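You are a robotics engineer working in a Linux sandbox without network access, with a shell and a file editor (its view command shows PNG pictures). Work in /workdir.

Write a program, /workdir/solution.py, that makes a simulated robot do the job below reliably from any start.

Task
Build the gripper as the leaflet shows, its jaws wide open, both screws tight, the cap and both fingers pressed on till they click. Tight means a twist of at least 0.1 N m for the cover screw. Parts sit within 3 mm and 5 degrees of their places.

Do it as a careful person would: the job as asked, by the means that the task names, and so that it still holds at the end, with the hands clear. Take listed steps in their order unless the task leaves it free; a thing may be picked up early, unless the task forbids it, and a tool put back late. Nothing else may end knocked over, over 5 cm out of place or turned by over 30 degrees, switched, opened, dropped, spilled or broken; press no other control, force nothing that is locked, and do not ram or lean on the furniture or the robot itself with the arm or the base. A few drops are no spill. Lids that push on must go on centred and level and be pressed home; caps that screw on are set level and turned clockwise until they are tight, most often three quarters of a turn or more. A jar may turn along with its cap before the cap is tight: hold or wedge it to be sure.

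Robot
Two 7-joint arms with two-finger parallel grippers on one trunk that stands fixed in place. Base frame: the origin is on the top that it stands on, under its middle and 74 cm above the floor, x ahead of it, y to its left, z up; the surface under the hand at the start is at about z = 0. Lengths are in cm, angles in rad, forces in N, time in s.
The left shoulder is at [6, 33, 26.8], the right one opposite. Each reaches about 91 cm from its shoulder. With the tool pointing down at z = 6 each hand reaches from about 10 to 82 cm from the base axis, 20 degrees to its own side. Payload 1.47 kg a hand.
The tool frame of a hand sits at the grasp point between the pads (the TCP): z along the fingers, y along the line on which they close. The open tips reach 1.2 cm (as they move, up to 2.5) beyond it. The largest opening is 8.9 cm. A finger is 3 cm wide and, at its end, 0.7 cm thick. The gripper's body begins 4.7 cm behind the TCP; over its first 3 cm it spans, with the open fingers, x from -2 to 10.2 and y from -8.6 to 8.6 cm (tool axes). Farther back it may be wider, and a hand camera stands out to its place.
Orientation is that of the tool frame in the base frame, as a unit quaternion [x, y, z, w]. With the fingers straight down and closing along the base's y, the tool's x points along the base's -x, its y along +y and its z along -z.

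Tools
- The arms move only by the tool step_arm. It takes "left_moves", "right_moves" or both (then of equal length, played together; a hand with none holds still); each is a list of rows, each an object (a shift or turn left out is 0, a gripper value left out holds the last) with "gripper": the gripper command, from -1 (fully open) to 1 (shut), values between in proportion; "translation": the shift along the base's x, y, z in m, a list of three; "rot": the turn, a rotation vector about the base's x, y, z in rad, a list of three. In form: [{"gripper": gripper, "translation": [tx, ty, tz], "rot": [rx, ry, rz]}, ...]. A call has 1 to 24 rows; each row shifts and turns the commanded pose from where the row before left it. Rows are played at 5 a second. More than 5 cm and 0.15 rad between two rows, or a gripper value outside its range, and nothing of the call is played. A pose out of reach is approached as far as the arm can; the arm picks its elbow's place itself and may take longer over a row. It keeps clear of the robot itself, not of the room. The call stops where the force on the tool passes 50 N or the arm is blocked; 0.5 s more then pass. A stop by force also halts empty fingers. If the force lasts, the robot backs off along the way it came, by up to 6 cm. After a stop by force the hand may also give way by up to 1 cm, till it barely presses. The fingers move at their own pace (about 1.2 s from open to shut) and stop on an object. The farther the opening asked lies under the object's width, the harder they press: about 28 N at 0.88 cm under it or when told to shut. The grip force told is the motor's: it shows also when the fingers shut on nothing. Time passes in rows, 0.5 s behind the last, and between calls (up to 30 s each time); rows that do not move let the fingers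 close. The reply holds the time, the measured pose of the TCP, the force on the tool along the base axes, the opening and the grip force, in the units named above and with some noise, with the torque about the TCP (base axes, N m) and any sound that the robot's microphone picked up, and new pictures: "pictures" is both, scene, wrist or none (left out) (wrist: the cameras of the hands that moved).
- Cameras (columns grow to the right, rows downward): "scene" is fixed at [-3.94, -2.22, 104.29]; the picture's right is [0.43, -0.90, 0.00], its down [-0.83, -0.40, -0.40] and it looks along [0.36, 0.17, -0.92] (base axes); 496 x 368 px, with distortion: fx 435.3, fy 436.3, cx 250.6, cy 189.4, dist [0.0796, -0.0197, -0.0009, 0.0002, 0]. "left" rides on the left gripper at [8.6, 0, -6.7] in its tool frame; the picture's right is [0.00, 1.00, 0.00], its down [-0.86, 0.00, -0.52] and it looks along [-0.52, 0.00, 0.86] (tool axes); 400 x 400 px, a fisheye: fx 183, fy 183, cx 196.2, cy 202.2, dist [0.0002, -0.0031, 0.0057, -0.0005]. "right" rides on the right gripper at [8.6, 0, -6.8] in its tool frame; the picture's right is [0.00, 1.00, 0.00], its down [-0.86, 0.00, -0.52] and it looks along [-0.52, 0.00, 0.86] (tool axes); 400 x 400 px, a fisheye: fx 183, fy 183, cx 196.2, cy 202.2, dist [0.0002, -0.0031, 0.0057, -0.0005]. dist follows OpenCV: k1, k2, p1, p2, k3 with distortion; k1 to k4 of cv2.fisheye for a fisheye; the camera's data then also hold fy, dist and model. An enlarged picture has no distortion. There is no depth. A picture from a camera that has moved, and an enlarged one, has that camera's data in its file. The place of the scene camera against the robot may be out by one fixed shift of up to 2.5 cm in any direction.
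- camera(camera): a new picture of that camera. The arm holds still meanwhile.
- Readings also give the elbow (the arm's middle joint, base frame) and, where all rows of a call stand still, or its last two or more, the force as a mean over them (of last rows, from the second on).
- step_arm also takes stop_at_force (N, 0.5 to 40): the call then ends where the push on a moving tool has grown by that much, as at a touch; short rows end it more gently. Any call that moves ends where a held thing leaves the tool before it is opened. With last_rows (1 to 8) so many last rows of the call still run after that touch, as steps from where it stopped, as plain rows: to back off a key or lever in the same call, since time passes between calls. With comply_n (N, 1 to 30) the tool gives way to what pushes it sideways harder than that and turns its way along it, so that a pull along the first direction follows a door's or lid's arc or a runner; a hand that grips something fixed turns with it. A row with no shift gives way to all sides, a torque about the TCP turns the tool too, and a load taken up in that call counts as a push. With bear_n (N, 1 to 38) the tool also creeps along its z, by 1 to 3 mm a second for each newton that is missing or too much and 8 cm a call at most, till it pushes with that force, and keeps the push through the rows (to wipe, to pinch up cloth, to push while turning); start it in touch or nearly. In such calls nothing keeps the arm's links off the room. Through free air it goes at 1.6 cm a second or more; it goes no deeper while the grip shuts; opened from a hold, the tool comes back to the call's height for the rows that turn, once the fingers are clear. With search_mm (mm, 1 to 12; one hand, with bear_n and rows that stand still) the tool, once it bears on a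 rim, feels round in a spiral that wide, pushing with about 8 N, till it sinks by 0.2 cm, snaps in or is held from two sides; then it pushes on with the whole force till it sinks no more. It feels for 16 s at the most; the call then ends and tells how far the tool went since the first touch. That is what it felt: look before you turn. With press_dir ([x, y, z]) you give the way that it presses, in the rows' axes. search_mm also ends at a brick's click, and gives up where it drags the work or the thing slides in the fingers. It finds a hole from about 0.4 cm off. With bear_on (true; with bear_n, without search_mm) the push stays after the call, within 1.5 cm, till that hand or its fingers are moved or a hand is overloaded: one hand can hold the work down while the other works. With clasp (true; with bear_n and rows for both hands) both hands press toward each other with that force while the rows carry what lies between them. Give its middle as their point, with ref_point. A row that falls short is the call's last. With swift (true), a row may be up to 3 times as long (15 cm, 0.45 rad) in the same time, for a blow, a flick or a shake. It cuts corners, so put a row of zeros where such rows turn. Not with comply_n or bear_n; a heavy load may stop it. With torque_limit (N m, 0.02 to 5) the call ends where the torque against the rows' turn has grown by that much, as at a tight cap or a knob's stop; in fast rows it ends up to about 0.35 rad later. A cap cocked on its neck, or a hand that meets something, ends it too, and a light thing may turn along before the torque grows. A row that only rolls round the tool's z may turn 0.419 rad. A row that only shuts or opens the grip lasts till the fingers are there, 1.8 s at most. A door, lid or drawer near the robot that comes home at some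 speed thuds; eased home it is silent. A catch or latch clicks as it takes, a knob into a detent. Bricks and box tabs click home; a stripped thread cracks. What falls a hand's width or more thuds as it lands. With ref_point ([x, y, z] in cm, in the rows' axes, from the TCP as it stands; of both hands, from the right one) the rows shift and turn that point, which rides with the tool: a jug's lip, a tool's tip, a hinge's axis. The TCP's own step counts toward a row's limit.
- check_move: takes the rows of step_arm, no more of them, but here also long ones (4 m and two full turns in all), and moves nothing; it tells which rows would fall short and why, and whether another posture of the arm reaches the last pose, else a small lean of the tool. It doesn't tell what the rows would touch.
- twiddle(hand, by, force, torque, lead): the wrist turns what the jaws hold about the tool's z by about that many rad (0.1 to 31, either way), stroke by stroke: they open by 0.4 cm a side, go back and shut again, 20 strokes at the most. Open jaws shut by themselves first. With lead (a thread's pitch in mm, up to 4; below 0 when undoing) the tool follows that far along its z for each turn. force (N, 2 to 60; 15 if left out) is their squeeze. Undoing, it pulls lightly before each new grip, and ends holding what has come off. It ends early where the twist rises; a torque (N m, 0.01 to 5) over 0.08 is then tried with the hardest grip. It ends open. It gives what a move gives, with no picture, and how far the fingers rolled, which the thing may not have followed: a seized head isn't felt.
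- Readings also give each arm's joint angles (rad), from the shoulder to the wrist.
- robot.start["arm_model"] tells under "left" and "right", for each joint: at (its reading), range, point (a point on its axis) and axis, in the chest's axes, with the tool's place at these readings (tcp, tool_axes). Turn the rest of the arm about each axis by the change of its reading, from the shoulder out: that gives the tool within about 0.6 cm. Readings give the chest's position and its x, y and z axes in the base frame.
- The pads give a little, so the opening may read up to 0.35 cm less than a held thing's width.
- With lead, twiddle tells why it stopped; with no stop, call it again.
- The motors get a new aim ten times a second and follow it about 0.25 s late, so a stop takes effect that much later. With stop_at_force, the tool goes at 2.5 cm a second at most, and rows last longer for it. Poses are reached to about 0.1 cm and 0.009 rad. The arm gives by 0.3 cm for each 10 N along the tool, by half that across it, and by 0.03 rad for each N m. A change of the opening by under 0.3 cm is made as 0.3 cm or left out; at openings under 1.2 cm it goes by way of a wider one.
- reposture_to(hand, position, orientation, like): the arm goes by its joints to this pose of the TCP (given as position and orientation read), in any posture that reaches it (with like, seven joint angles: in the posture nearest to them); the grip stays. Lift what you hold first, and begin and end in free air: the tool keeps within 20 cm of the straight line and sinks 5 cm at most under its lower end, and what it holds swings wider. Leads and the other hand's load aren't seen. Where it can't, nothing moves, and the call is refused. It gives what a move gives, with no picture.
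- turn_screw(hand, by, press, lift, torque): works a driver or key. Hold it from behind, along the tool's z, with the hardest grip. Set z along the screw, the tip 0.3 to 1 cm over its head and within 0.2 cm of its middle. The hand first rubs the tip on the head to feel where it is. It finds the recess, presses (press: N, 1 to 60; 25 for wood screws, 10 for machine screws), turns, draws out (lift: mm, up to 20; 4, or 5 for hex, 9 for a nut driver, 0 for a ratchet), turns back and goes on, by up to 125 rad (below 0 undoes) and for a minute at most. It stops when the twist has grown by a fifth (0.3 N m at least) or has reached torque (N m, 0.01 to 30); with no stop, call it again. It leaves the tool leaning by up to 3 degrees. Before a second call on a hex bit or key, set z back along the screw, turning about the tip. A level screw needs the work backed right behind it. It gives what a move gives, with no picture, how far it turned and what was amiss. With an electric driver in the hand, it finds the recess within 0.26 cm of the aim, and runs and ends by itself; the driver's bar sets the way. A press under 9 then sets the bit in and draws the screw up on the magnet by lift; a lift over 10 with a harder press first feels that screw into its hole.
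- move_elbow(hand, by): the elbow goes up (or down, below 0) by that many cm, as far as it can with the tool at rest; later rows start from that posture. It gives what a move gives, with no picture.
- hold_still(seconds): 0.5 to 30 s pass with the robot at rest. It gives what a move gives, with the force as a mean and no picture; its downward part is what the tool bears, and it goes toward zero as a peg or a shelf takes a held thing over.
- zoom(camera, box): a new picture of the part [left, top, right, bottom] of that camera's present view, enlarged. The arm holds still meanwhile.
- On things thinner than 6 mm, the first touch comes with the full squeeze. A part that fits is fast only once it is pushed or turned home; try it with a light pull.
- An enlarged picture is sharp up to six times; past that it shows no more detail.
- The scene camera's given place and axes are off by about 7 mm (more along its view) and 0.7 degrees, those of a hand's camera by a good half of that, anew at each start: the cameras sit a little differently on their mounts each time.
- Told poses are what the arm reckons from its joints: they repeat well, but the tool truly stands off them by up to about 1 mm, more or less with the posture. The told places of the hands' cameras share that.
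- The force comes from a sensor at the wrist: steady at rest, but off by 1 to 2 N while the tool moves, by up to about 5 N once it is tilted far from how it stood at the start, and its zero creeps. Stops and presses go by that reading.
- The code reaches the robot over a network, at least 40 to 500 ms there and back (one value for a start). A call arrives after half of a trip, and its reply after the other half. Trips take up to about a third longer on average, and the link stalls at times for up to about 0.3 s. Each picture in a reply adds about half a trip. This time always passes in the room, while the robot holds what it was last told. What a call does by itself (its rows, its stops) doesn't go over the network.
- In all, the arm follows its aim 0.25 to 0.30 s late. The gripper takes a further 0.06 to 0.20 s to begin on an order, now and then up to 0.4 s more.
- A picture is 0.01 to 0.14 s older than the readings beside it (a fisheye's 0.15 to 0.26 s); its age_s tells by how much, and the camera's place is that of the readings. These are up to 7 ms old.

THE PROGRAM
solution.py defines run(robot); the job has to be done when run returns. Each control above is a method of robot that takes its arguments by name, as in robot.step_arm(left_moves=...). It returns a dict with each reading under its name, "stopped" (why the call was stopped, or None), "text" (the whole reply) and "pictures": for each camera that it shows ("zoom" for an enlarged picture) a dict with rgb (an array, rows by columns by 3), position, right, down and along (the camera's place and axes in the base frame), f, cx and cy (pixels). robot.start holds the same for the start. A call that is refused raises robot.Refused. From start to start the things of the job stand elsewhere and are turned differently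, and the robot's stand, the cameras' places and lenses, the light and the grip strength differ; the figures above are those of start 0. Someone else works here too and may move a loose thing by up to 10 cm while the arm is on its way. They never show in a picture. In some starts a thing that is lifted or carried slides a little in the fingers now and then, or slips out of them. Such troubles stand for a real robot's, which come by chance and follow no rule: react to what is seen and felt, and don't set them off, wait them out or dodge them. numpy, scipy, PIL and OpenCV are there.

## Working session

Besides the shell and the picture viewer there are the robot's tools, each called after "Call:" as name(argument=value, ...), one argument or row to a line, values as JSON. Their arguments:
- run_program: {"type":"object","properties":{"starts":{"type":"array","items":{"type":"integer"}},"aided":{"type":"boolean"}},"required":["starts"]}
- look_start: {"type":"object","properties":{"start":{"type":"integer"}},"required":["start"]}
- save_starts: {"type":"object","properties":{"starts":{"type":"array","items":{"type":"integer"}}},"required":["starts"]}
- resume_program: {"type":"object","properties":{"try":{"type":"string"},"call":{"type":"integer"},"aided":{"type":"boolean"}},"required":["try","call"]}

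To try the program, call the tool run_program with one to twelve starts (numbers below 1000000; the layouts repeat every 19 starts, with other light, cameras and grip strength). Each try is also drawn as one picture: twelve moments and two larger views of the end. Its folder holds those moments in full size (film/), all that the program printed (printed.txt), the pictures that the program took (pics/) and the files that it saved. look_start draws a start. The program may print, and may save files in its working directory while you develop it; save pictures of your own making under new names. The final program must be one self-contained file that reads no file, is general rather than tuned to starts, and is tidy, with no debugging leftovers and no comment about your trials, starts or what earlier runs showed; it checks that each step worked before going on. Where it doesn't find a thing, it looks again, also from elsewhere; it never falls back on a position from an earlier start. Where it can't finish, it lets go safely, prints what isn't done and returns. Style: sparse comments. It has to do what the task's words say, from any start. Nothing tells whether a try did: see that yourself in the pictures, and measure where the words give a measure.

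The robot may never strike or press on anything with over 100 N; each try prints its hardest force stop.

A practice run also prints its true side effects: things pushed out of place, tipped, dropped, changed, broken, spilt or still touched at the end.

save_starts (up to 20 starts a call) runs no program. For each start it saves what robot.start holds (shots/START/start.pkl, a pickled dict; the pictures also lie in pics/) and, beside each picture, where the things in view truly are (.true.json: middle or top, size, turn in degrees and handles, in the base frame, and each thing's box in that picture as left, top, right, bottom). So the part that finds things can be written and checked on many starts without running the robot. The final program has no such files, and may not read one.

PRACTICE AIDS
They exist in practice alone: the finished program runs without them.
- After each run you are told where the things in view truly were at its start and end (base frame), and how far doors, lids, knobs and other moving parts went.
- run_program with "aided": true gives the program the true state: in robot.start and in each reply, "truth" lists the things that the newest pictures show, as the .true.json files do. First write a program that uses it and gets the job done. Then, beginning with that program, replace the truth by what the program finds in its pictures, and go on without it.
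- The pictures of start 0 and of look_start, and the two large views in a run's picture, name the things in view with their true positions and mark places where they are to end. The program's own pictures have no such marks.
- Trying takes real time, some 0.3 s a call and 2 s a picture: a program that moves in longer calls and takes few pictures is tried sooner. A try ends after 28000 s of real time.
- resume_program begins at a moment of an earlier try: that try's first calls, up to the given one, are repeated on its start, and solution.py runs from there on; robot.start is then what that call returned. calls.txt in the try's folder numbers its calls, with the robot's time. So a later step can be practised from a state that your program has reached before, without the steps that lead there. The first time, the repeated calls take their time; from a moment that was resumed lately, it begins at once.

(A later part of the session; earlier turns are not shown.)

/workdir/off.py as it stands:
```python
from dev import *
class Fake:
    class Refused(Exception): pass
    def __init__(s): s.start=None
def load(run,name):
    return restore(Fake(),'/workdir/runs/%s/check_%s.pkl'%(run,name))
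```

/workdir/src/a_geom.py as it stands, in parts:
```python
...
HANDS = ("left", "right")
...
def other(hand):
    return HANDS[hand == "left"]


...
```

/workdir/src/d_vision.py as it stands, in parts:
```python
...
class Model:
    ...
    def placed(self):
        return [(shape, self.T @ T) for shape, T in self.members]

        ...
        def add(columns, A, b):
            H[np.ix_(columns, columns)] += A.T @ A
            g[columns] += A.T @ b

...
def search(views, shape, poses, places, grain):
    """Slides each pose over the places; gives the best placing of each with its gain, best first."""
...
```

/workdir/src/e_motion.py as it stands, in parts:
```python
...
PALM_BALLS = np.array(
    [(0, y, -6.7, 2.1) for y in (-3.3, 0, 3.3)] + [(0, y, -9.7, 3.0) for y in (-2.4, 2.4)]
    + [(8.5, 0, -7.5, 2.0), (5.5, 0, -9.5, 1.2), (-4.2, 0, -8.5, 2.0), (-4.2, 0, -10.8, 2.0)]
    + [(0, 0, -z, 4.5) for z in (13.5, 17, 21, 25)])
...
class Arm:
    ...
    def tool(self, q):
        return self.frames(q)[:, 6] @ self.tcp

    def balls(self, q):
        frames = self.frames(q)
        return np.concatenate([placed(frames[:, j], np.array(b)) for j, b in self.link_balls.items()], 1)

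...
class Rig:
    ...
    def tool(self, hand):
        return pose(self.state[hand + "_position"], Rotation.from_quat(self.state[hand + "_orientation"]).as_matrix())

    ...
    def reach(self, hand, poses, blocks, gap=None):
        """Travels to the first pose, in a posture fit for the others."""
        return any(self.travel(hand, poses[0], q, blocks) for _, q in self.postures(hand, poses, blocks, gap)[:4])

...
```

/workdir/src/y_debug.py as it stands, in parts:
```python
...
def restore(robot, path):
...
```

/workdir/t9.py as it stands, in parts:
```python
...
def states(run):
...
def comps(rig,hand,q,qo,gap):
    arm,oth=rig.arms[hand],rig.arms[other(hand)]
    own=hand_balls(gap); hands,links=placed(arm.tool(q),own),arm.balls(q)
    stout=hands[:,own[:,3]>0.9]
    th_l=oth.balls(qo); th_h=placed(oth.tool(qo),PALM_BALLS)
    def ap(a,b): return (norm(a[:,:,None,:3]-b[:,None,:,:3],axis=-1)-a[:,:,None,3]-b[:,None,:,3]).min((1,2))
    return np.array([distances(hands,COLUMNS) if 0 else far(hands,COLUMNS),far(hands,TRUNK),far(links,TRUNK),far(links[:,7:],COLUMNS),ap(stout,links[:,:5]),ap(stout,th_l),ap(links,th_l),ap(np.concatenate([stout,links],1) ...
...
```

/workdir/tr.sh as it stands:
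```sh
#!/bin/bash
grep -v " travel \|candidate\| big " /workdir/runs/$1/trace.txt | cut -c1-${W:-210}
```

Call:
resume_program(
  try="021_start1",
  call=348,
)

```text
start 1: the program ran to its end; ended at 1253 s after 348 calls; force stops 0; side effects: none; picture: runs/024_start1/film.png
truly, at the start (base frame, cm): gripper body middle [31.6, 7.5, 4.4], turned -85.0 degrees; toothed slide middle [27.5, 38.6, 2.6], turned -88.0 degrees; red finger pad middle [36.6, 23.5, 2.5], turned -124.0 degrees; toothed slide middle [47.2, -2.7, 1.7], turned -74.0 degrees; red finger pad middle [23.7, -2.7, 1.6], turned -38.0 degrees; brass pinion middle [43.2, 11.0, 1.3], turned -114.0 degrees; blue slotted cover middle [35.3, -18.5, 1.3], turned -90.0 degrees; flanged bush middle [23.6, -7.8, 0.8], turned 146.0 degrees; gripper finger middle [21.6, 42.3, 1.9], turned 150.0 degrees; gripper finger middle [31.5, 45.1, 1.9], turned 115.0 degrees; yellow shaft cap middle [21.4, -24.0, 0.7], turned 131.0 degrees; cover screw middle [37.4, -2.4, 0.4], turned 179.0 degrees; cover screw middle [22.2, 3.3, 0.4], turned 138.0 degrees; cross screwdriver middle [44.3, -21.5, 2.4], turned -90.0 degrees; cover board middle [36.8, -21.5, 0.9], turned -90.0 degrees; jaw board middle [34.7, 33.4, 0.5], turned -88.0 degrees
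truly, at the end (base frame, cm): gripper body middle [31.6, 7.5, 4.4], turned -84.0 degrees; toothed slide middle [31.5, 9.2, 6.7], turned -85.0 degrees; red finger pad middle [36.6, 23.5, 2.5], turned -124.0 degrees; toothed slide middle [31.8, 5.7, 6.7], turned 96.0 degrees; red finger pad middle [23.7, -2.7, 1.6], turned -38.0 degrees; brass pinion middle [31.7, 7.5, 6.3], turned -120.0 degrees; blue slotted cover middle [31.6, 7.5, 6.5], turned 96.0 degrees; flanged bush middle [23.6, -7.8, 0.8], turned 146.0 degrees; gripper finger middle [21.6, 42.3, 1.9], turned 150.0 degrees; gripper finger middle [31.5, 45.1, 1.9], turned 114.0 degrees; yellow shaft cap middle [21.4, -24.0, 0.7], turned 131.0 degrees; cover screw middle [32.2, 1.5, 6.5], turned -70.0 degrees; cover screw middle [31.0, 13.5, 6.5], turned 53.0 degrees
['1 x bush not built in', '1 x cap not built in', '2 x finger not built in', '2 x pad not built in', 'jaws not seen to be wide open']
```

```bash
cd /workdir && W=190 ./tr.sh 024_start1 | grep -v "  body\|identify\|along\|compare\|last look\| down \|'touch'\|touch'" | sed 's/left joints.*//' | awk 'NR>6 && NR<125'; grep -c "joints allow" runs/024_start1/replies.txt
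```

```text
c410 v126 t607 cpu11   reply step_arm {'stopped': "stopped in row 9 (right hand): touch"}
c410 v126 t607 cpu11 driver in tool [ -0.12   0.34  19.01  -0.17 178.27] depth [ 0.   -0.03  0.25] q7 -1.91 [-0.18 -0.02  0.  ]
c411 v126 t612 cpu11   twist 1.30 dz -0.08 [-0.7 -0.5  8.2] [-0.29  0.07  0.02] q7 -0.64 2.92
c412 v126 t617 cpu11   twist 1.30 dz -0.03 [-0.1 -2.   7.1] [-0.5  -0.15  0.  ] q7 0.67 2.92
c413 v126 t623 cpu11   twist 1.30 dz -0.02 [-2.8 -1.2  7.1] [-0.37  0.37 -0.01] q7 1.98 2.95
c418 v128 t632 cpu12 height [-6.04  0.01  6.02 23.25  0.04] [0.5  0.5  0.53 0.69]
c423 v130 t637 cpu12   reply step_arm {'stopped': "stopped in row 4 (right hand): touch"}
c423 v130 t637 cpu12 driver in tool [ -0.23   0.36  18.95  -0.23 178.  ] depth [0.03 0.02 0.24] q7 -1.91 [ 0.08 -0.05  0.03]
c424 v130 t642 cpu12   twist 1.30 dz -0.10 [-1.2  0.4  6.8] [0.03 0.2  0.01] q7 -0.67 2.95
c425 v130 t648 cpu12   twist 1.30 dz -0.03 [-0.9  1.1  6.4] [0.22 0.01 0.01] q7 0.62 2.92
c426 v130 t653 cpu12   twist 1.30 dz -0.01 [-1.1  0.6  6.3] [-0.02  0.08 -0.01] q7 1.96 2.92
c431 v132 t662 cpu13 height [-6.04  0.01  5.97 23.25  0.08] [0.5  0.54 0.66 0.69]
c436 v134 t667 cpu13   reply step_arm {'stopped': "stopped in row 5 (right hand): touch"}
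c436 v134 t667 cpu13 driver in tool [ -0.42   0.14  18.98  -0.16 178.22] depth [0.02 0.04 0.33] q7 -1.93 [-0.02 -0.16 -0.01]
c437 v134 t673 cpu13   twist 1.29 dz -0.11 [-0.1 -0.7  7. ] [-0.18 -0.01 -0.01] q7 -0.66 2.92
c438 v134 t681 cpu13   twist 1.30 dz -0.03 [-1.2 -0.9  8.2] [-0.32  0.09  0.  ] q7 0.66 2.92
c439 v134 t686 cpu13   twist 1.30 dz -0.02 [-1.3 -0.6  7.1] [-0.16  0.25  0.01] q7 1.97 2.92
c444 v136 t695 cpu14 height [-6.04  0.01  5.92 23.25  0.1 ] [0.48 0.55 0.7  0.7 ]
c449 v138 t700 cpu14   reply step_arm {'stopped': "stopped in row 3 (right hand): touch"}
c449 v138 t700 cpu14 driver in tool [ -0.56   0.19  18.88  -0.18 177.65] depth [-0.   -0.03  0.23] q7 -1.95 [ 0.03 -0.03  0.02]
c450 v138 t706 cpu14   twist 1.30 dz -0.08 [-0.7 -0.7  7.1] [-0.19  0.03  0.  ] q7 -0.67 2.92
c451 v138 t711 cpu14   twist 1.29 dz -0.04 [-1.  -1.5  7.4] [-0.37  0.11  0.  ] q7 0.64 2.92
c452 v138 t716 cpu14   twist 1.30 dz -0.02 [-2.  -0.7  6.8] [-0.26  0.24  0.  ] q7 1.96 2.92
c457 v140 t725 cpu15 height [-6.04  0.01  5.87 23.25  0.1 ] [0.56 0.57 0.73 0.52]
c462 v142 t730 cpu15   reply step_arm {'stopped': "stopped in row 4 (right hand): touch"}
c462 v142 t730 cpu15 driver in tool [ -0.7    0.14  18.9   -0.18 176.93] depth [-0.01  0.01  0.24] q7 -1.95 [-0.01 -0.07  0.01]
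c463 v142 t736 cpu15   twist 1.29 dz -0.08 [-1.1 -0.2  7. ] [-0.23  0.06  0.01] q7 -0.68 2.92
c464 v142 t741 cpu15   twist 1.30 dz -0.05 [-0.7 -0.8  7.4] [-0.27  0.03  0.01] q7 0.66 2.92
c465 v142 t747 cpu15   twist 1.30 dz -0.02 [-2.3 -1.7  6.8] [-0.36  0.29  0.01] q7 2.00 2.92
c470 v144 t755 cpu16 height [-6.04  0.01  5.83 23.25  0.08] [0.59 0.71 0.71 0.5 ]
c475 v146 t760 cpu16   reply step_arm {'stopped': "stopped in row 3 (right hand): touch"}
c475 v146 t760 cpu16 driver in tool [ -0.85   0.14  18.87  -0.19 176.66] depth [-0.24  0.39  0.07] q7 -1.95 [-0.01 -0.02  0.  ]
c476 v146 t766 cpu16   twist 1.30 dz -0.01 [-1.6 -1.   7.9] [-0.24  0.17  0.01] q7 -0.69 2.92
c477 v146 t771 cpu16   twist 1.30 dz -0.01 [0.  0.2 6.9] [-0.11 -0.23 -0.02] q7 0.63 2.92
c478 v146 t778 cpu16   twist 1.30 dz -0.26 [-2.6 -0.6  5.4] [-0.2   0.33  0.02] q7 1.96 2.95
c483 v148 t786 cpu17 height [-6.04  0.01  5.82 23.25  0.06] [0.61 0.72 0.72 0.51]
c488 v150 t791 cpu17   reply step_arm {'stopped': "stopped in row 3 (right hand): touch"}
c488 v150 t791 cpu17 driver in tool [ -1.3    0.13  18.84  -0.21 175.1 ] depth [-0.01  0.24  0.04] q7 -1.97 [-0.03 -0.07  0.01]
c489 v150 t797 cpu17   twist 1.30 dz -0.30 [-1.6  0.2  7.4] [-0.16  0.03  0.01] q7 -0.72 2.95
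c490 v150 t803 cpu17   twist 1.30 dz -0.04 [-0.9 -0.9  7.7] [-0.23  0.15 -0.01] q7 0.64 2.95
c491 v150 t808 cpu17   twist 1.29 dz -0.04 [-2.  -1.5  7.2] [-0.32  0.18  0.02] q7 2.00 2.95
c496 v152 t817 cpu18 height [-6.05  0.01  5.77 23.25  0.1 ] [0.6  0.73 0.72 0.54]
c501 v154 t822 cpu18   reply step_arm {'stopped': "stopped in row 5 (right hand): touch"}
c501 v154 t822 cpu18 driver in tool [ -1.62   0.09  18.82  -0.19 174.04] depth [-0.09  0.03  0.19] q7 -1.98 [-0.02 -0.11  0.01]
c502 v154 t828 cpu18   twist 1.29 dz -0.14 [-1.4 -0.4  6.8] [-0.18  0.16  0.01] q7 -0.72 2.95
c503 v154 t833 cpu18   twist 1.30 dz -0.02 [-1.2  0.4  6.7] [-0.1  -0.02  0.01] q7 0.65 2.95
c504 v154 t838 cpu18   twist 1.30 dz -0.03 [-2.9 -1.4  7.4] [-0.4   0.29  0.02] q7 2.02 2.95
c509 v156 t847 cpu19 height [-6.05  0.01  5.71 23.25  0.2 ] [0.68 0.68 0.49 0.49]
c514 v158 t852 cpu19   reply step_arm {'stopped': "stopped in row 3 (right hand): touch"}
c514 v158 t852 cpu19 driver in tool [ -2.     0.08  18.75  -0.18 172.76] depth [-0.02  0.35  0.01] q7 -1.99 [-0.12 -0.03  0.01]
c515 v158 t858 cpu19   twist 1.30 dz -0.31 [-1.4  0.5  6.2] [-0.02  0.18  0.01] q7 -0.75 2.95
c516 v158 t864 cpu19   twist 1.30 dz 0.00 [-1.8  0.4  7.8] [-0.04  0.15  0.  ] q7 0.64 2.95
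c517 v158 t869 cpu19   twist 1.30 dz -0.03 [-1.6 -0.2  6.8] [-0.16  0.14  0.  ] q7 2.02 2.95
c522 v160 t878 cpu20 height [-6.05  0.01  5.68 23.25  0.25] [0.73 0.73 0.52 0.51]
c527 v162 t883 cpu20   reply step_arm {'stopped': "stopped in row 3 (right hand): touch"}
c527 v162 t883 cpu20 driver in tool [ -2.24   0.05  18.65  -0.18 171.92] depth [0.02 0.06 0.18] q7 -2.03 [ 0.2  -0.06  0.  ]
c528 v162 t888 cpu20   reply step_arm {'stopped': 'stopped in row 21 (right hand): the torque grew by the amount asked; the commanded pose is now the measured one'}
c528 v162 t888 cpu20   twist 1.10 dz -0.14 [-0.3  1.   0.5] [ 0.13 -0.05  0.  ] q7 -0.96 2.95
c529 v162 t889 cpu20   reply step_arm {'stopped': 'stopped in row 3 (right hand): the torque grew by the amount asked; the commanded pose is now the measured one'}
c529 v162 t889 cpu20   twist 0.02 dz 0.00 [-0.5  0.9  1. ] [ 0.08 -0.04  0.02] q7 -0.95 2.95
c530 v162 t890 cpu20   reply step_arm {'stopped': 'stopped in row 4 (right hand): the torque grew by the amount asked; the commanded pose is now the measured one'}
c530 v162 t890 cpu20   twist 0.01 dz 0.00 [-0.5  1.4  0.8] [ 0.05 -0.03  0.03] q7 -0.94 2.95
c531 v162 t892 cpu20   reply step_arm {'stopped': 'stopped in row 3 (right hand): the torque grew by the amount asked; the commanded pose is now the measured one'}
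c531 v162 t892 cpu20   twist 0.02 dz 0.00 [-0.5  0.7  0.9] [-0.03 -0.06  0.02] q7 -0.91 2.95
c536 v164 t897 cpu20 height [-6.05  0.01  5.67 23.25  0.25] [0.74 0.76 0.55 0.54]
c551 v169 t920 cpu23   reply step_arm {'stopped': "stopped in row 10 (right hand): touch"}
c551 v169 t920 cpu23 driver in tool [ -2.31  -0.02  18.76  -0.19 172.1 ] depth [-0.01 -0.01  0.29] q7 -1.58 [-0.09 -0.07  0.  ]
c552 v169 t927 cpu23   twist 1.30 dz -0.08 [-1.9 -0.4  7.9] [-0.13  0.07  0.  ] q7 -0.26 2.95
c553 v169 t933 cpu23   twist 1.30 dz -0.01 [ 0.  -0.5  7.5] [-0.35 -0.19 -0.01] q7 1.20 2.95
c554 v169 t938 cpu23   twist 1.29 dz -0.05 [-0.8 -1.   7.3] [-0.37 -0.01  0.02] q7 2.48 2.95
c559 v171 t947 cpu23 height [  5.97  -0.01   6.02 147.96   0.08] [0.49 0.56 0.62 0.76]
c564 v173 t952 cpu24   reply step_arm {'stopped': "stopped in row 4 (right hand): touch"}
c564 v173 t952 cpu24 driver in tool [ -2.42   0.    18.73  -0.24 171.83] depth [-0.06  0.07  0.3 ] q7 -1.58 [ 0.02 -0.02  0.01]
c565 v173 t957 cpu24   twist 1.30 dz -0.14 [-1.   0.1  7.6] [-0.21  0.1   0.01] q7 -0.26 2.95
c566 v173 t963 cpu24   twist 1.30 dz -0.02 [-0.8 -0.3  7.7] [-0.22  0.06  0.  ] q7 1.20 2.95
c567 v173 t968 cpu24   twist 1.30 dz -0.06 [-2.2 -0.2  6.7] [-0.17  0.24  0.  ] q7 2.48 2.95
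c572 v175 t977 cpu24 height [  5.97  -0.01   5.97 147.96   0.13] [0.51 0.54 0.77 0.77]
c577 v177 t982 cpu25   reply step_arm {'stopped': "stopped in row 3 (right hand): touch"}
c577 v177 t982 cpu25 driver in tool [ -2.58   0.11  18.71  -0.25 171.48] depth [0.02 0.23 0.1 ] q7 -1.57 [-0.02 -0.09  0.01]
c578 v177 t988 cpu25   twist 1.29 dz -0.02 [-1.1  0.   7.3] [-0.09  0.26  0.02] q7 -0.28 2.95
c579 v177 t993 cpu25   twist 1.30 dz -0.05 [-0.7  0.5  7. ] [ 0.03 -0.02 -0.03] q7 1.19 2.95
c580 v177 t1001 cpu25   twist 1.30 dz -0.03 [-0.2 -0.6  7.6] [-0.12 -0.21  0.01] q7 2.50 2.95
c585 v179 t1010 cpu26 height [  5.97  -0.01   5.9  147.96   0.17] [0.55 0.57 0.8  0.79]
c590 v181 t1015 cpu26   reply step_arm {'stopped': "stopped in row 3 (right hand): touch"}
c590 v181 t1015 cpu26 driver in tool [ -2.7    0.08  18.68  -0.23 170.96] depth [-0.06  0.12  0.07] q7 -1.57 [-0.16 -0.03  0.01]
c591 v181 t1020 cpu26   twist 1.29 dz -0.31 [-0.8 -0.1  6.4] [-0.07  0.03 -0.02] q7 -0.27 2.95
c592 v181 t1026 cpu26   twist 1.30 dz -0.01 [ 0.1 -1.3  6.9] [-0.39 -0.12 -0.03] q7 1.23 2.95
c593 v181 t1032 cpu26   twist 1.30 dz -0.05 [-1.5 -0.5  5.3] [-0.37  0.11  0.  ] q7 2.50 2.95
c598 v183 t1040 cpu27 height [  5.97  -0.01   5.84 147.96   0.19] [0.58 0.76 0.79 0.49]
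c603 v185 t1046 cpu27   reply step_arm {'stopped': "stopped in row 3 (right hand): touch"}
c603 v185 t1046 cpu27 driver in tool [ -2.64   0.21  18.67  -0.23 171.21] depth [-0.25  0.19  0.12] q7 -1.57 [-0.07 -0.09  0.02]
c604 v185 t1051 cpu27   twist 1.30 dz -0.04 [-0.9  1.   7. ] [-0.11  0.19  0.  ] q7 -0.28 2.95
c605 v185 t1057 cpu27   twist 1.29 dz -0.03 [-1.2 -0.6  7.8] [-0.23  0.04  0.  ] q7 1.18 2.95
c606 v185 t1062 cpu27   twist 1.30 dz 0.00 [-2.3 -1.5  7.8] [-0.46  0.17  0.01] q7 2.50 2.95
c611 v187 t1071 cpu28 height [  5.96  -0.01   5.77 147.96   0.19] [0.58 0.77 0.77 0.46]
c616 v189 t1076 cpu29   reply step_arm {'stopped': "stopped in row 3 (right hand): touch"}
c616 v189 t1076 cpu29 driver in tool [ -3.15   0.16  18.51  -0.21 169.66] depth [-0.07 -0.06  0.28] q7 -1.59 [ 0.14 -0.12  0.  ]
c617 v189 t1082 cpu29   twist 1.30 dz -0.01 [-0.3 -0.9  8.2] [-0.25 -0.03  0.  ] q7 -0.29 2.95
c618 v189 t1088 cpu29   twist 1.30 dz -0.10 [-0.4 -1.4  7.1] [-0.34 -0.07 -0.02] q7 1.23 2.95
c619 v189 t1093 cpu29   twist 1.30 dz -0.04 [-2.7 -1.3  6.9] [-0.33  0.31  0.  ] q7 2.52 2.95
c624 v191 t1102 cpu29 height [  5.96  -0.01   5.74 147.96   0.25] [0.69 0.78 0.62 0.47]
c629 v193 t1107 cpu30   reply step_arm {'stopped': "stopped in row 3 (right hand): touch"}
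c629 v193 t1107 cpu30 driver in tool [ -3.36   0.22  18.45  -0.2  168.79] depth [-0.16  0.36  0.02] q7 -1.59 [-0.11 -0.04  0.03]
c630 v193 t1112 cpu30   twist 1.29 dz -0.47 [-0.3 -0.4  6.7] [-0.25 -0.14  0.  ] q7 -0.32 2.95
c631 v193 t1120 cpu30   twist 1.30 dz -0.01 [ 0.1 -3.5  8.6] [-0.71  0.03  0.06] q7 1.21 2.95
c632 v193 t1126 cpu30   twist 1.30 dz -0.02 [-3.1 -1.9  7.6] [-0.46  0.38  0.04] q7 2.52 2.99
c637 v195 t1135 cpu31 height [  5.96  -0.01   5.73 147.96   0.32] [0.72 0.78 0.49 0.45]
c642 v197 t1140 cpu31   reply step_arm {'stopped': "stopped in row 3 (right hand): touch"}
c642 v197 t1140 cpu31 driver in tool [ -3.48   0.82  18.38  -0.2  167.86] depth [-0.15  0.23  0.01] q7 -1.58 [-0.03 -0.01  0.01]
c643 v197 t1147 cpu31   twist 1.30 dz 0.01 [-0.7  0.   6.3] [-0.15 -0.14 -0.02] q7 -0.35 2.95
c644 v197 t1153 cpu31   twist 1.30 dz -0.04 [-0.5 -1.   5.9] [-0.21 -0.01  0.  ] q7 1.22 2.95
c645 v197 t1158 cpu31   twist 1.30 dz -0.48 [-1.9  0.9  6. ] [-0.11  0.09  0.  ] q7 2.57 2.95
c650 v199 t1167 cpu32 height [  5.96  -0.01   5.71 147.96   0.34] [0.75 0.76 0.49 0.46]
c655 v201 t1173 cpu32   reply step_arm {'stopped': "stopped in row 4 (right hand): touch"}
c655 v201 t1173 cpu32 driver in tool [ -4.36   0.48  18.19  -0.18 165.28] depth [-0.01 -0.02  0.21] q7 -1.64 [-0.01 -0.01  0.03]
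c656 v201 t1178 cpu32   twist 1.30 dz -0.14 [-1.1  0.   7.8] [-0.18  0.03 -0.03] q7 -0.36 2.92
c657 v201 t1185 cpu32   twist 1.29 dz -0.02 [-0.5 -1.7  6.6] [-0.47 -0.02 -0.03] q7 1.29 2.92
c658 v201 t1190 cpu32   reply step_arm {'stopped': 'stopped in row 18 (right hand): the torque grew by the amount asked; the commanded pose is now the measured one'}
209
```

```bash
cd /workdir && python3 - <<'E'
from off import *
job=load('021_start1','tightening_348')
for h,a in job.rig.arms.items(): print(h,a.axes[6]@a.tcp[:3,2],a.axes[0])
E
grep -A12 "== c47[3-6] " runs/021_start0/replies.txt | grep "==\|left_orient\|left_joint"; grep "joints allow" runs/024_start1/replies.txt | head -3;  W=190 ./tr.sh 024_start1 | grep -v "  body\|identify\|along\|compare\|last look\| down \|'touch'\|touch'" | sed 's/left joints.*//' | awk 'NR>=125'; grep -A22 "== c952 \|== c950 \|== c951 " runs/023_start1/replies.txt | grep "==\|left_posi\|left_orient"
```

```text
left -0.9999999999989942 [ 0.  0. -1.]
right 0.999999999998897 [0. 0. 1.]
== c473 turn_screw {'hand': 'left', 'by': 60, 'press': 10, 'lift': 4, 'torque': 0.2}
left_orientation: [0.741, 0.672, 0.004, -0.002]
left_joint angles: [0.096, 0.407, 1.077, 1.658, 2.766, -1.307, -0.429]
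== c474 step_arm {'left_moves': "3 x {'translation': [0.0, 0.0, 0.0027], 'rot': [0.0, 0.0, 0.0]}"}
left_orientation: [0.741, 0.671, 0.004, -0.002]
left_joint angles: [0.094, 0.403, 1.082, 1.639, 2.77, -1.328, -0.435]
== c475 step_arm {'left_moves': "21 x {'translation': [-0.0001, -0.0001, 0.0006], 'rot': [-0.0003, -0.0005, 0.1298]}"}
left_orientation: [-0.503, 0.864, -0.001, -0.002]
left_joint angles: [0.463, 0.276, 0.545, 1.588, 2.998, -1.316, 2.08]
== c476 step_arm {'left_moves': "6 x {'translation': [0.0004, 0.0001, 0.0], 'rot': [0.0, 0.0, 0.1098]}"}
left_orientation: [0.756, -0.654, 0.0, 0.001]
left_joint angles: [0.539, 0.267, 0.44, 1.585, 3.026, -1.316, 2.712]
left joints allow a turn about the tool's z of: [6.283, -0.698]
left joints allow a turn about the tool's z of: [2.793, -4.014]
left joints allow a turn about the tool's z of: [2.793, -4.014]
c658 v201 t1190 cpu32   twist 0.90 dz -0.02 [-1.   0.5  1.4] [-0.08 -0.01  0.01] q7 2.22 2.95
c659 v201 t1191 cpu32   reply step_arm {'stopped': 'stopped in row 3 (right hand): the torque grew by the amount asked; the commanded pose is now the measured one'}
c659 v201 t1191 cpu32   twist 0.01 dz -0.01 [-0.6  0.4  0.5] [-0.08 -0.02  0.01] q7 2.23 2.95
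c660 v201 t1192 cpu32   reply step_arm {'stopped': 'stopped in row 3 (right hand): the torque grew by the amount asked; the commanded pose is now the measured one'}
c660 v201 t1192 cpu32   twist 0.01 dz 0.00 [-0.5  0.6  0.2] [-0.06 -0.08  0.03] q7 2.24 2.95
c661 v201 t1193 cpu32   reply step_arm {'stopped': 'stopped in row 3 (right hand): the torque grew by the amount asked; the commanded pose is now the measured one'}
c661 v201 t1193 cpu32   twist 0.01 dz -0.03 [-0.6  0.3  0.6] [-0.05 -0.1   0.04] q7 2.25 2.95
c666 v203 t1201 cpu33 height [  5.96  -0.01   5.67 147.96   0.36] [0.81 0.81 0.52 0.48]
c675 v204 t1216 cpu35 held 1 [ 0.07  0.01 -0.13 -0.01 -0.58  0.  ] 0.81 24.97 1
c682 v204 t1229 cpu35 closed left screwdriver gap 3.28 width 3.18 [ 2.8 -2.6  0.1]
c696 v204 t1253 cpu35 checkpoint end_696
== c950 reposture_to {'hand': 'left', 'position': [31.260186406898114, 11.73988445079554, 18.18768060256793], 'like': [0.8155950075713039, -0.42699129083132814, -0.11052284068060006, 2.590285351267375, -0.05518435510750374, 0.9765956831639261, 2.410785279511035], 'orientation': [0.6730039414452869, 0.7396388948663454, -4.1209606135226167e-17, 4.528982025614778e-17]}
left_position: [31.27, 11.75, 18.24]
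left_orientation: [0.674, 0.739, 0.0, -0.002]
== c951 zoom {'camera': 'left', 'box': [121, 126, 273, 278]}
== c952 step_arm {'left_moves': "1 x {'translation': [0.0, 0.0, 0.006], 'rot': [0.0, 0.0, 0.0]}"}
left_position: [31.24, 11.69, 18.82]
left_orientation: [0.674, 0.739, 0.0, -0.002]
== c953 step_arm {'left_moves': "1 x {'gripper': 1.0}"}
```

```bash
cd /workdir && cat > t12.py <<'E'
from t9 import *
for run in sys.argv[1:]:
    st=states(run); ck=sorted(glob.glob(f'runs/{run}/check_*.pkl'))[0]
    job=restore(Fake(),ck); rig=job.rig
    seen=set()
    for t in open(f'runs/{run}/replies.txt').read().split('== c')[1:]:
        m=re.search(r'(\w+) hand out of reach.*?: row.*?: (.*?);',t)
        if not m: continue
        n=int(t.split()[0]); s=st[n]; hand=m.group(1)
        key=(hand,tuple(np.round(s[hand]/0.15)))
        if key in seen: continue
        seen.add(key)
        arm,oth=rig.arms[hand],rig.arms[other(hand)]
        a=np.vstack([arm.balls(s[hand])[0],placed(arm.tool(s[hand]),PALM_BALLS)[0]]); b=oth.balls(s[other(hand)])[0]
        D=norm(a[:,None,:3]-b[:,:3],axis=-1)-a[:,None,3]-b[:,3]; i,j=np.unravel_index(D.argmin(),D.shape)
        print(n,hand,m.group(2),comps(rig,hand,s[hand][None],s[other(hand)],3)[0].round(1),'ball',i,j,a[i].round(0),b[j].round(0),s[other(hand)].round(1))
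E
python3 t12.py 023_start1 | cut -c1-250
```

```text
768 left the arm would meet the other arm [ 6.  18.4  9.7 13.7 32.2 10.4  7.9 30.9] ball 12 4 [ 16. -13.  44.   5.] [  5. -23.  55.   6.] [-0.9 -0.5  0.   1.9  0.   1.7  1.5]
770 left the arm would meet the other arm [ 6.3 16.5  9.2 21.5 32.4  7.   6.4 31.8] ball 12 4 [15. -9. 53.  5.] [  5. -23.  55.   6.] [-0.9 -0.5  0.   1.9  0.   1.7  1.5]
777 left the arm would meet the other arm [ 5.3 16.3  8.5 11.6 30.   6.7  9.7 34.2] ball 26 0 [ 17. -19.  33.   4.] [  2. -28.  40.   8.] [-0.9 -0.5  0.   1.9  0.   1.7  1.5]
782 left the arm would meet the other arm [ 3.6 16.6  8.3 12.4 30.9  7.7  8.7 33.7] ball 26 0 [ 19. -17.  38.   4.] [  2. -28.  40.   8.] [-0.9 -0.5  0.   1.9  0.   1.7  1.5]
800 left the arm would meet the other arm [ 6.3 17.9  9.  18.2 32.2  9.2  6.9 31.5] ball 12 4 [ 15. -10.  48.   5.] [  5. -23.  55.   6.] [-0.9 -0.5  0.   1.9  0.   1.7  1.5]
823 left the arm would meet the other arm [ 5.6 18.5 10.4 13.  32.4 10.6  7.2 28.3] ball 12 4 [ 18. -15.  45.   5.] [  5. -23.  55.   6.] [-0.9 -0.5  0.   1.9  0.   1.7  1.5]
829 left the arm would meet the other arm [ 5.1 16.5  7.6 11.3 30.1  6.8  9.4 34.1] ball 26 0 [ 17. -19.  33.   4.] [  2. -28.  40.   8.] [-0.9 -0.5  0.   1.9  0.   1.7  1.5]
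834 left the arm would meet the other arm [ 3.6 16.6  7.8 12.4 30.9  7.6  8.6 33.8] ball 26 0 [ 18. -17.  38.   4.] [  2. -28.  40.   8.] [-0.9 -0.5  0.   1.9  0.   1.7  1.5]
840 left the arm would meet the other arm [ 4.  17.2  7.9 13.1 30.5  9.8  9.4 35.3] ball 12 0 [14. -9. 36.  5.] [  2. -28.  40.   8.] [-0.9 -0.5  0.   1.9  0.   1.7  1.5]
853 left the arm would meet the other arm [ 6.1 18.4  9.6 13.8 32.2 10.5  7.9 30.9] ball 12 4 [ 16. -13.  44.   5.] [  5. -23.  55.   6.] [-0.9 -0.5  0.   1.9  0.   1.7  1.5]
855 left the arm would meet the other arm [ 6.5 18.   9.3 18.2 32.3  9.6  6.6 31.4] ball 12 4 [ 16. -11.  49.   5.] [  5. -23.  55.   6.] [-0.9 -0.5  0.   1.9  0.   1.7  1.5]
```

```bash
cd /workdir && cat > t13.py <<'E'
from t9 import *
rows=[]
for run in sys.argv[1:]:
    st=states(run); ck=sorted(glob.glob(f'runs/{run}/check_*.pkl'))[0]
    job=restore(Fake(),ck); rig=job.rig
    for n,s in st.items():
        if s['name'] in('reposture_to','step_arm') and n-1 in st and 'left' in st[n-1] and 'right' in st[n-1]:
            for hand in HANDS:
                if np.abs(s[hand]-st[n-1][hand]).max()>0.05:
                    arm,oth=rig.arms[hand],rig.arms[other(hand)]
                    a=np.vstack([arm.balls(s[hand])[0],placed(arm.tool(s[hand]),PALM_BALLS)[0]]); b=oth.balls(s[other(hand)])[0]
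                    D=norm(a[:,None,:3]-b[:,:3],axis=-1)-a[:,None,3]-b[:,3]
                    rows.append((D[:,:3].min(),D[:,3:5].min(),D[:,5:12].min(),D[:,12:].min(),run,n,hand,s['name'],s[hand].round(1),s[other(hand)].round(1)))
for k in range(4):
    last=None; c=0
    for r in sorted(rows,key=lambda r:r[k]):
        if last is None or (r[4],r[5]//15) not in last:
            last=(last or set())|{(r[4],r[5]//15)}; c+=1
            print(k,np.array(r[:4]).round(1),*r[4:])
            if c>4: break
print(rig.arms['right'].link_balls, rig.arms['right'].zero)
E
python3 t13.py 021_start4 021_start0 021_start1 019_start0 020_start0 015_start0 013_start0 023_start1 | cut -c1-200
```

```text
0 [ 4.2  8.8 17.9 24.3] 021_start4 174 right reposture_to [ 1.4  0.8 -0.1  1.2  0.2  1.3 -2.6] [-1.  -0.5  0.1  1.9  0.   1.7 -0. ]
0 [ 4.4  9.7 18.2 24.4] 021_start4 82 right reposture_to [ 1.2  0.8  0.1  1.2  0.   1.3 -2.6] [-1.  -0.5  0.1  1.9  0.   1.7 -0. ]
0 [ 4.7 10.  18.5 24.5] 021_start4 112 right reposture_to [ 1.2  0.8  0.1  1.2  0.   1.3 -2.6] [-1.  -0.5  0.1  1.9  0.   1.7 -0. ]
0 [ 4.8 10.1 18.5 24.3] 021_start4 143 right reposture_to [ 1.2  0.8  0.1  1.2  0.   1.3 -2.6] [-1.  -0.5  0.1  1.9  0.   1.7 -0. ]
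0 [ 5.  11.2 20.4 29.4] 021_start4 154 right reposture_to [1.2 0.6 0.  1.6 0.2 0.9 0.8] [-1.  -0.5  0.1  1.9  0.   1.7 -0. ]
1 [ 7.8  2.6  4.4 14.5] 019_start0 601 left step_arm [ 1.1  0.3  0.   2.  -0.6  1.7  2.7] [ 0.8  0.7 -0.1  1.1  0.4  1.7  0.7]
1 [ 6.4  2.7  6.8 13.2] 021_start4 84 right reposture_to [ 1.2  0.9  0.1  0.4 -0.   1.9 -2.5] [-1.  -0.5  0.1  1.9  0.   1.7 -0. ]
1 [ 6.5  2.8  7.  13.3] 021_start4 114 right reposture_to [ 1.2  0.9  0.1  0.4  0.   1.9 -2.5] [-1.  -0.5  0.1  1.9  0.   1.7 -0. ]
1 [ 6.6  2.8  7.  13.2] 021_start4 145 right reposture_to [ 1.2  0.9  0.1  0.4 -0.   1.9 -2.5] [-1.  -0.5  0.1  1.9  0.   1.7 -0. ]
1 [ 8.7  3.5  5.2 14.6] 020_start0 987 left step_arm [ 1.1  0.3  0.1  2.  -0.6  1.7  2.7] [0.7 0.7 0.1 1.1 0.3 1.7 0.8]
2 [ 8.   3.9  0.4 10.4] 021_start0 460 left step_arm [-0.1  0.7  1.6  1.6  2.4 -1.5 -2.4] [0.4 0.7 0.2 1.3 0.3 1.8 0.6]
2 [8.4 4.8 0.6 7.5] 021_start0 477 left step_arm [ 0.6  0.3  0.4  1.6  3.  -1.3  3.1] [0.4 0.7 0.2 1.3 0.3 1.8 0.6]
2 [7.6 3.5 0.7 9.3] 021_start0 448 left step_arm [ 0.   0.4  1.2  1.6  2.7 -1.4 -2.7] [0.4 0.7 0.2 1.3 0.3 1.8 0.6]
2 [13.9  8.9  2.   7.9] 019_start0 398 right step_arm [ 0.4 -0.1  0.5  2.   0.1  1.3  2.3] [ 0.6  0.5 -0.   1.6  0.4  1.7  0.5]
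2 [12.8  7.2  3.5  9. ] 019_start0 420 right step_arm [ 0.8  0.2  0.3  1.6 -0.1  1.3  2.5] [0.2 0.2 0.  1.9 0.3 1.6 0.5]
3 [36.1 30.7  1.8  2.2] 021_start0 445 right reposture_to [0.4 0.7 0.2 1.3 0.3 1.8 0.6] [ 0.1  0.4  1.1  1.6  2.8 -1.4 -2.7]
3 [24.6 26.2  9.4  6.6] 021_start1 120 right reposture_to [ 1.1 -0.5  0.1  2.7 -0.8  0.4 -2. ] [ 0.5 -0.2  0.1  2.5  0.2  1.1  0.5]
3 [40.1 35.1  9.   6.9] 019_start0 410 left reposture_to [0.2 0.2 0.  1.9 0.3 1.6 0.5] [ 0.9  0.2  0.2  1.6 -0.1  1.3  0.1]
3 [23.6 18.6  3.7  7.1] 019_start0 583 right reposture_to [ 0.8  0.7 -0.1  1.1  0.4  1.7  0.7] [ 1.1  0.4  0.   2.  -0.6  1.6  2.7]
3 [8.4 4.8 0.6 7.5] 021_start0 477 left step_arm [ 0.6  0.3  0.4  1.6  3.  -1.3  3.1] [0.4 0.7 0.2 1.3 0.3 1.8 0.6]
{2: [(np.float64(3.455), np.float64(-36.510000000000005), np.float64(40.8), 7.5), (np.float64(2.1875), np.float64(-38.265), np.float64(47.8), 7.5), (np.float64(0.92), np.float64(-40.02), np.float64(54
```

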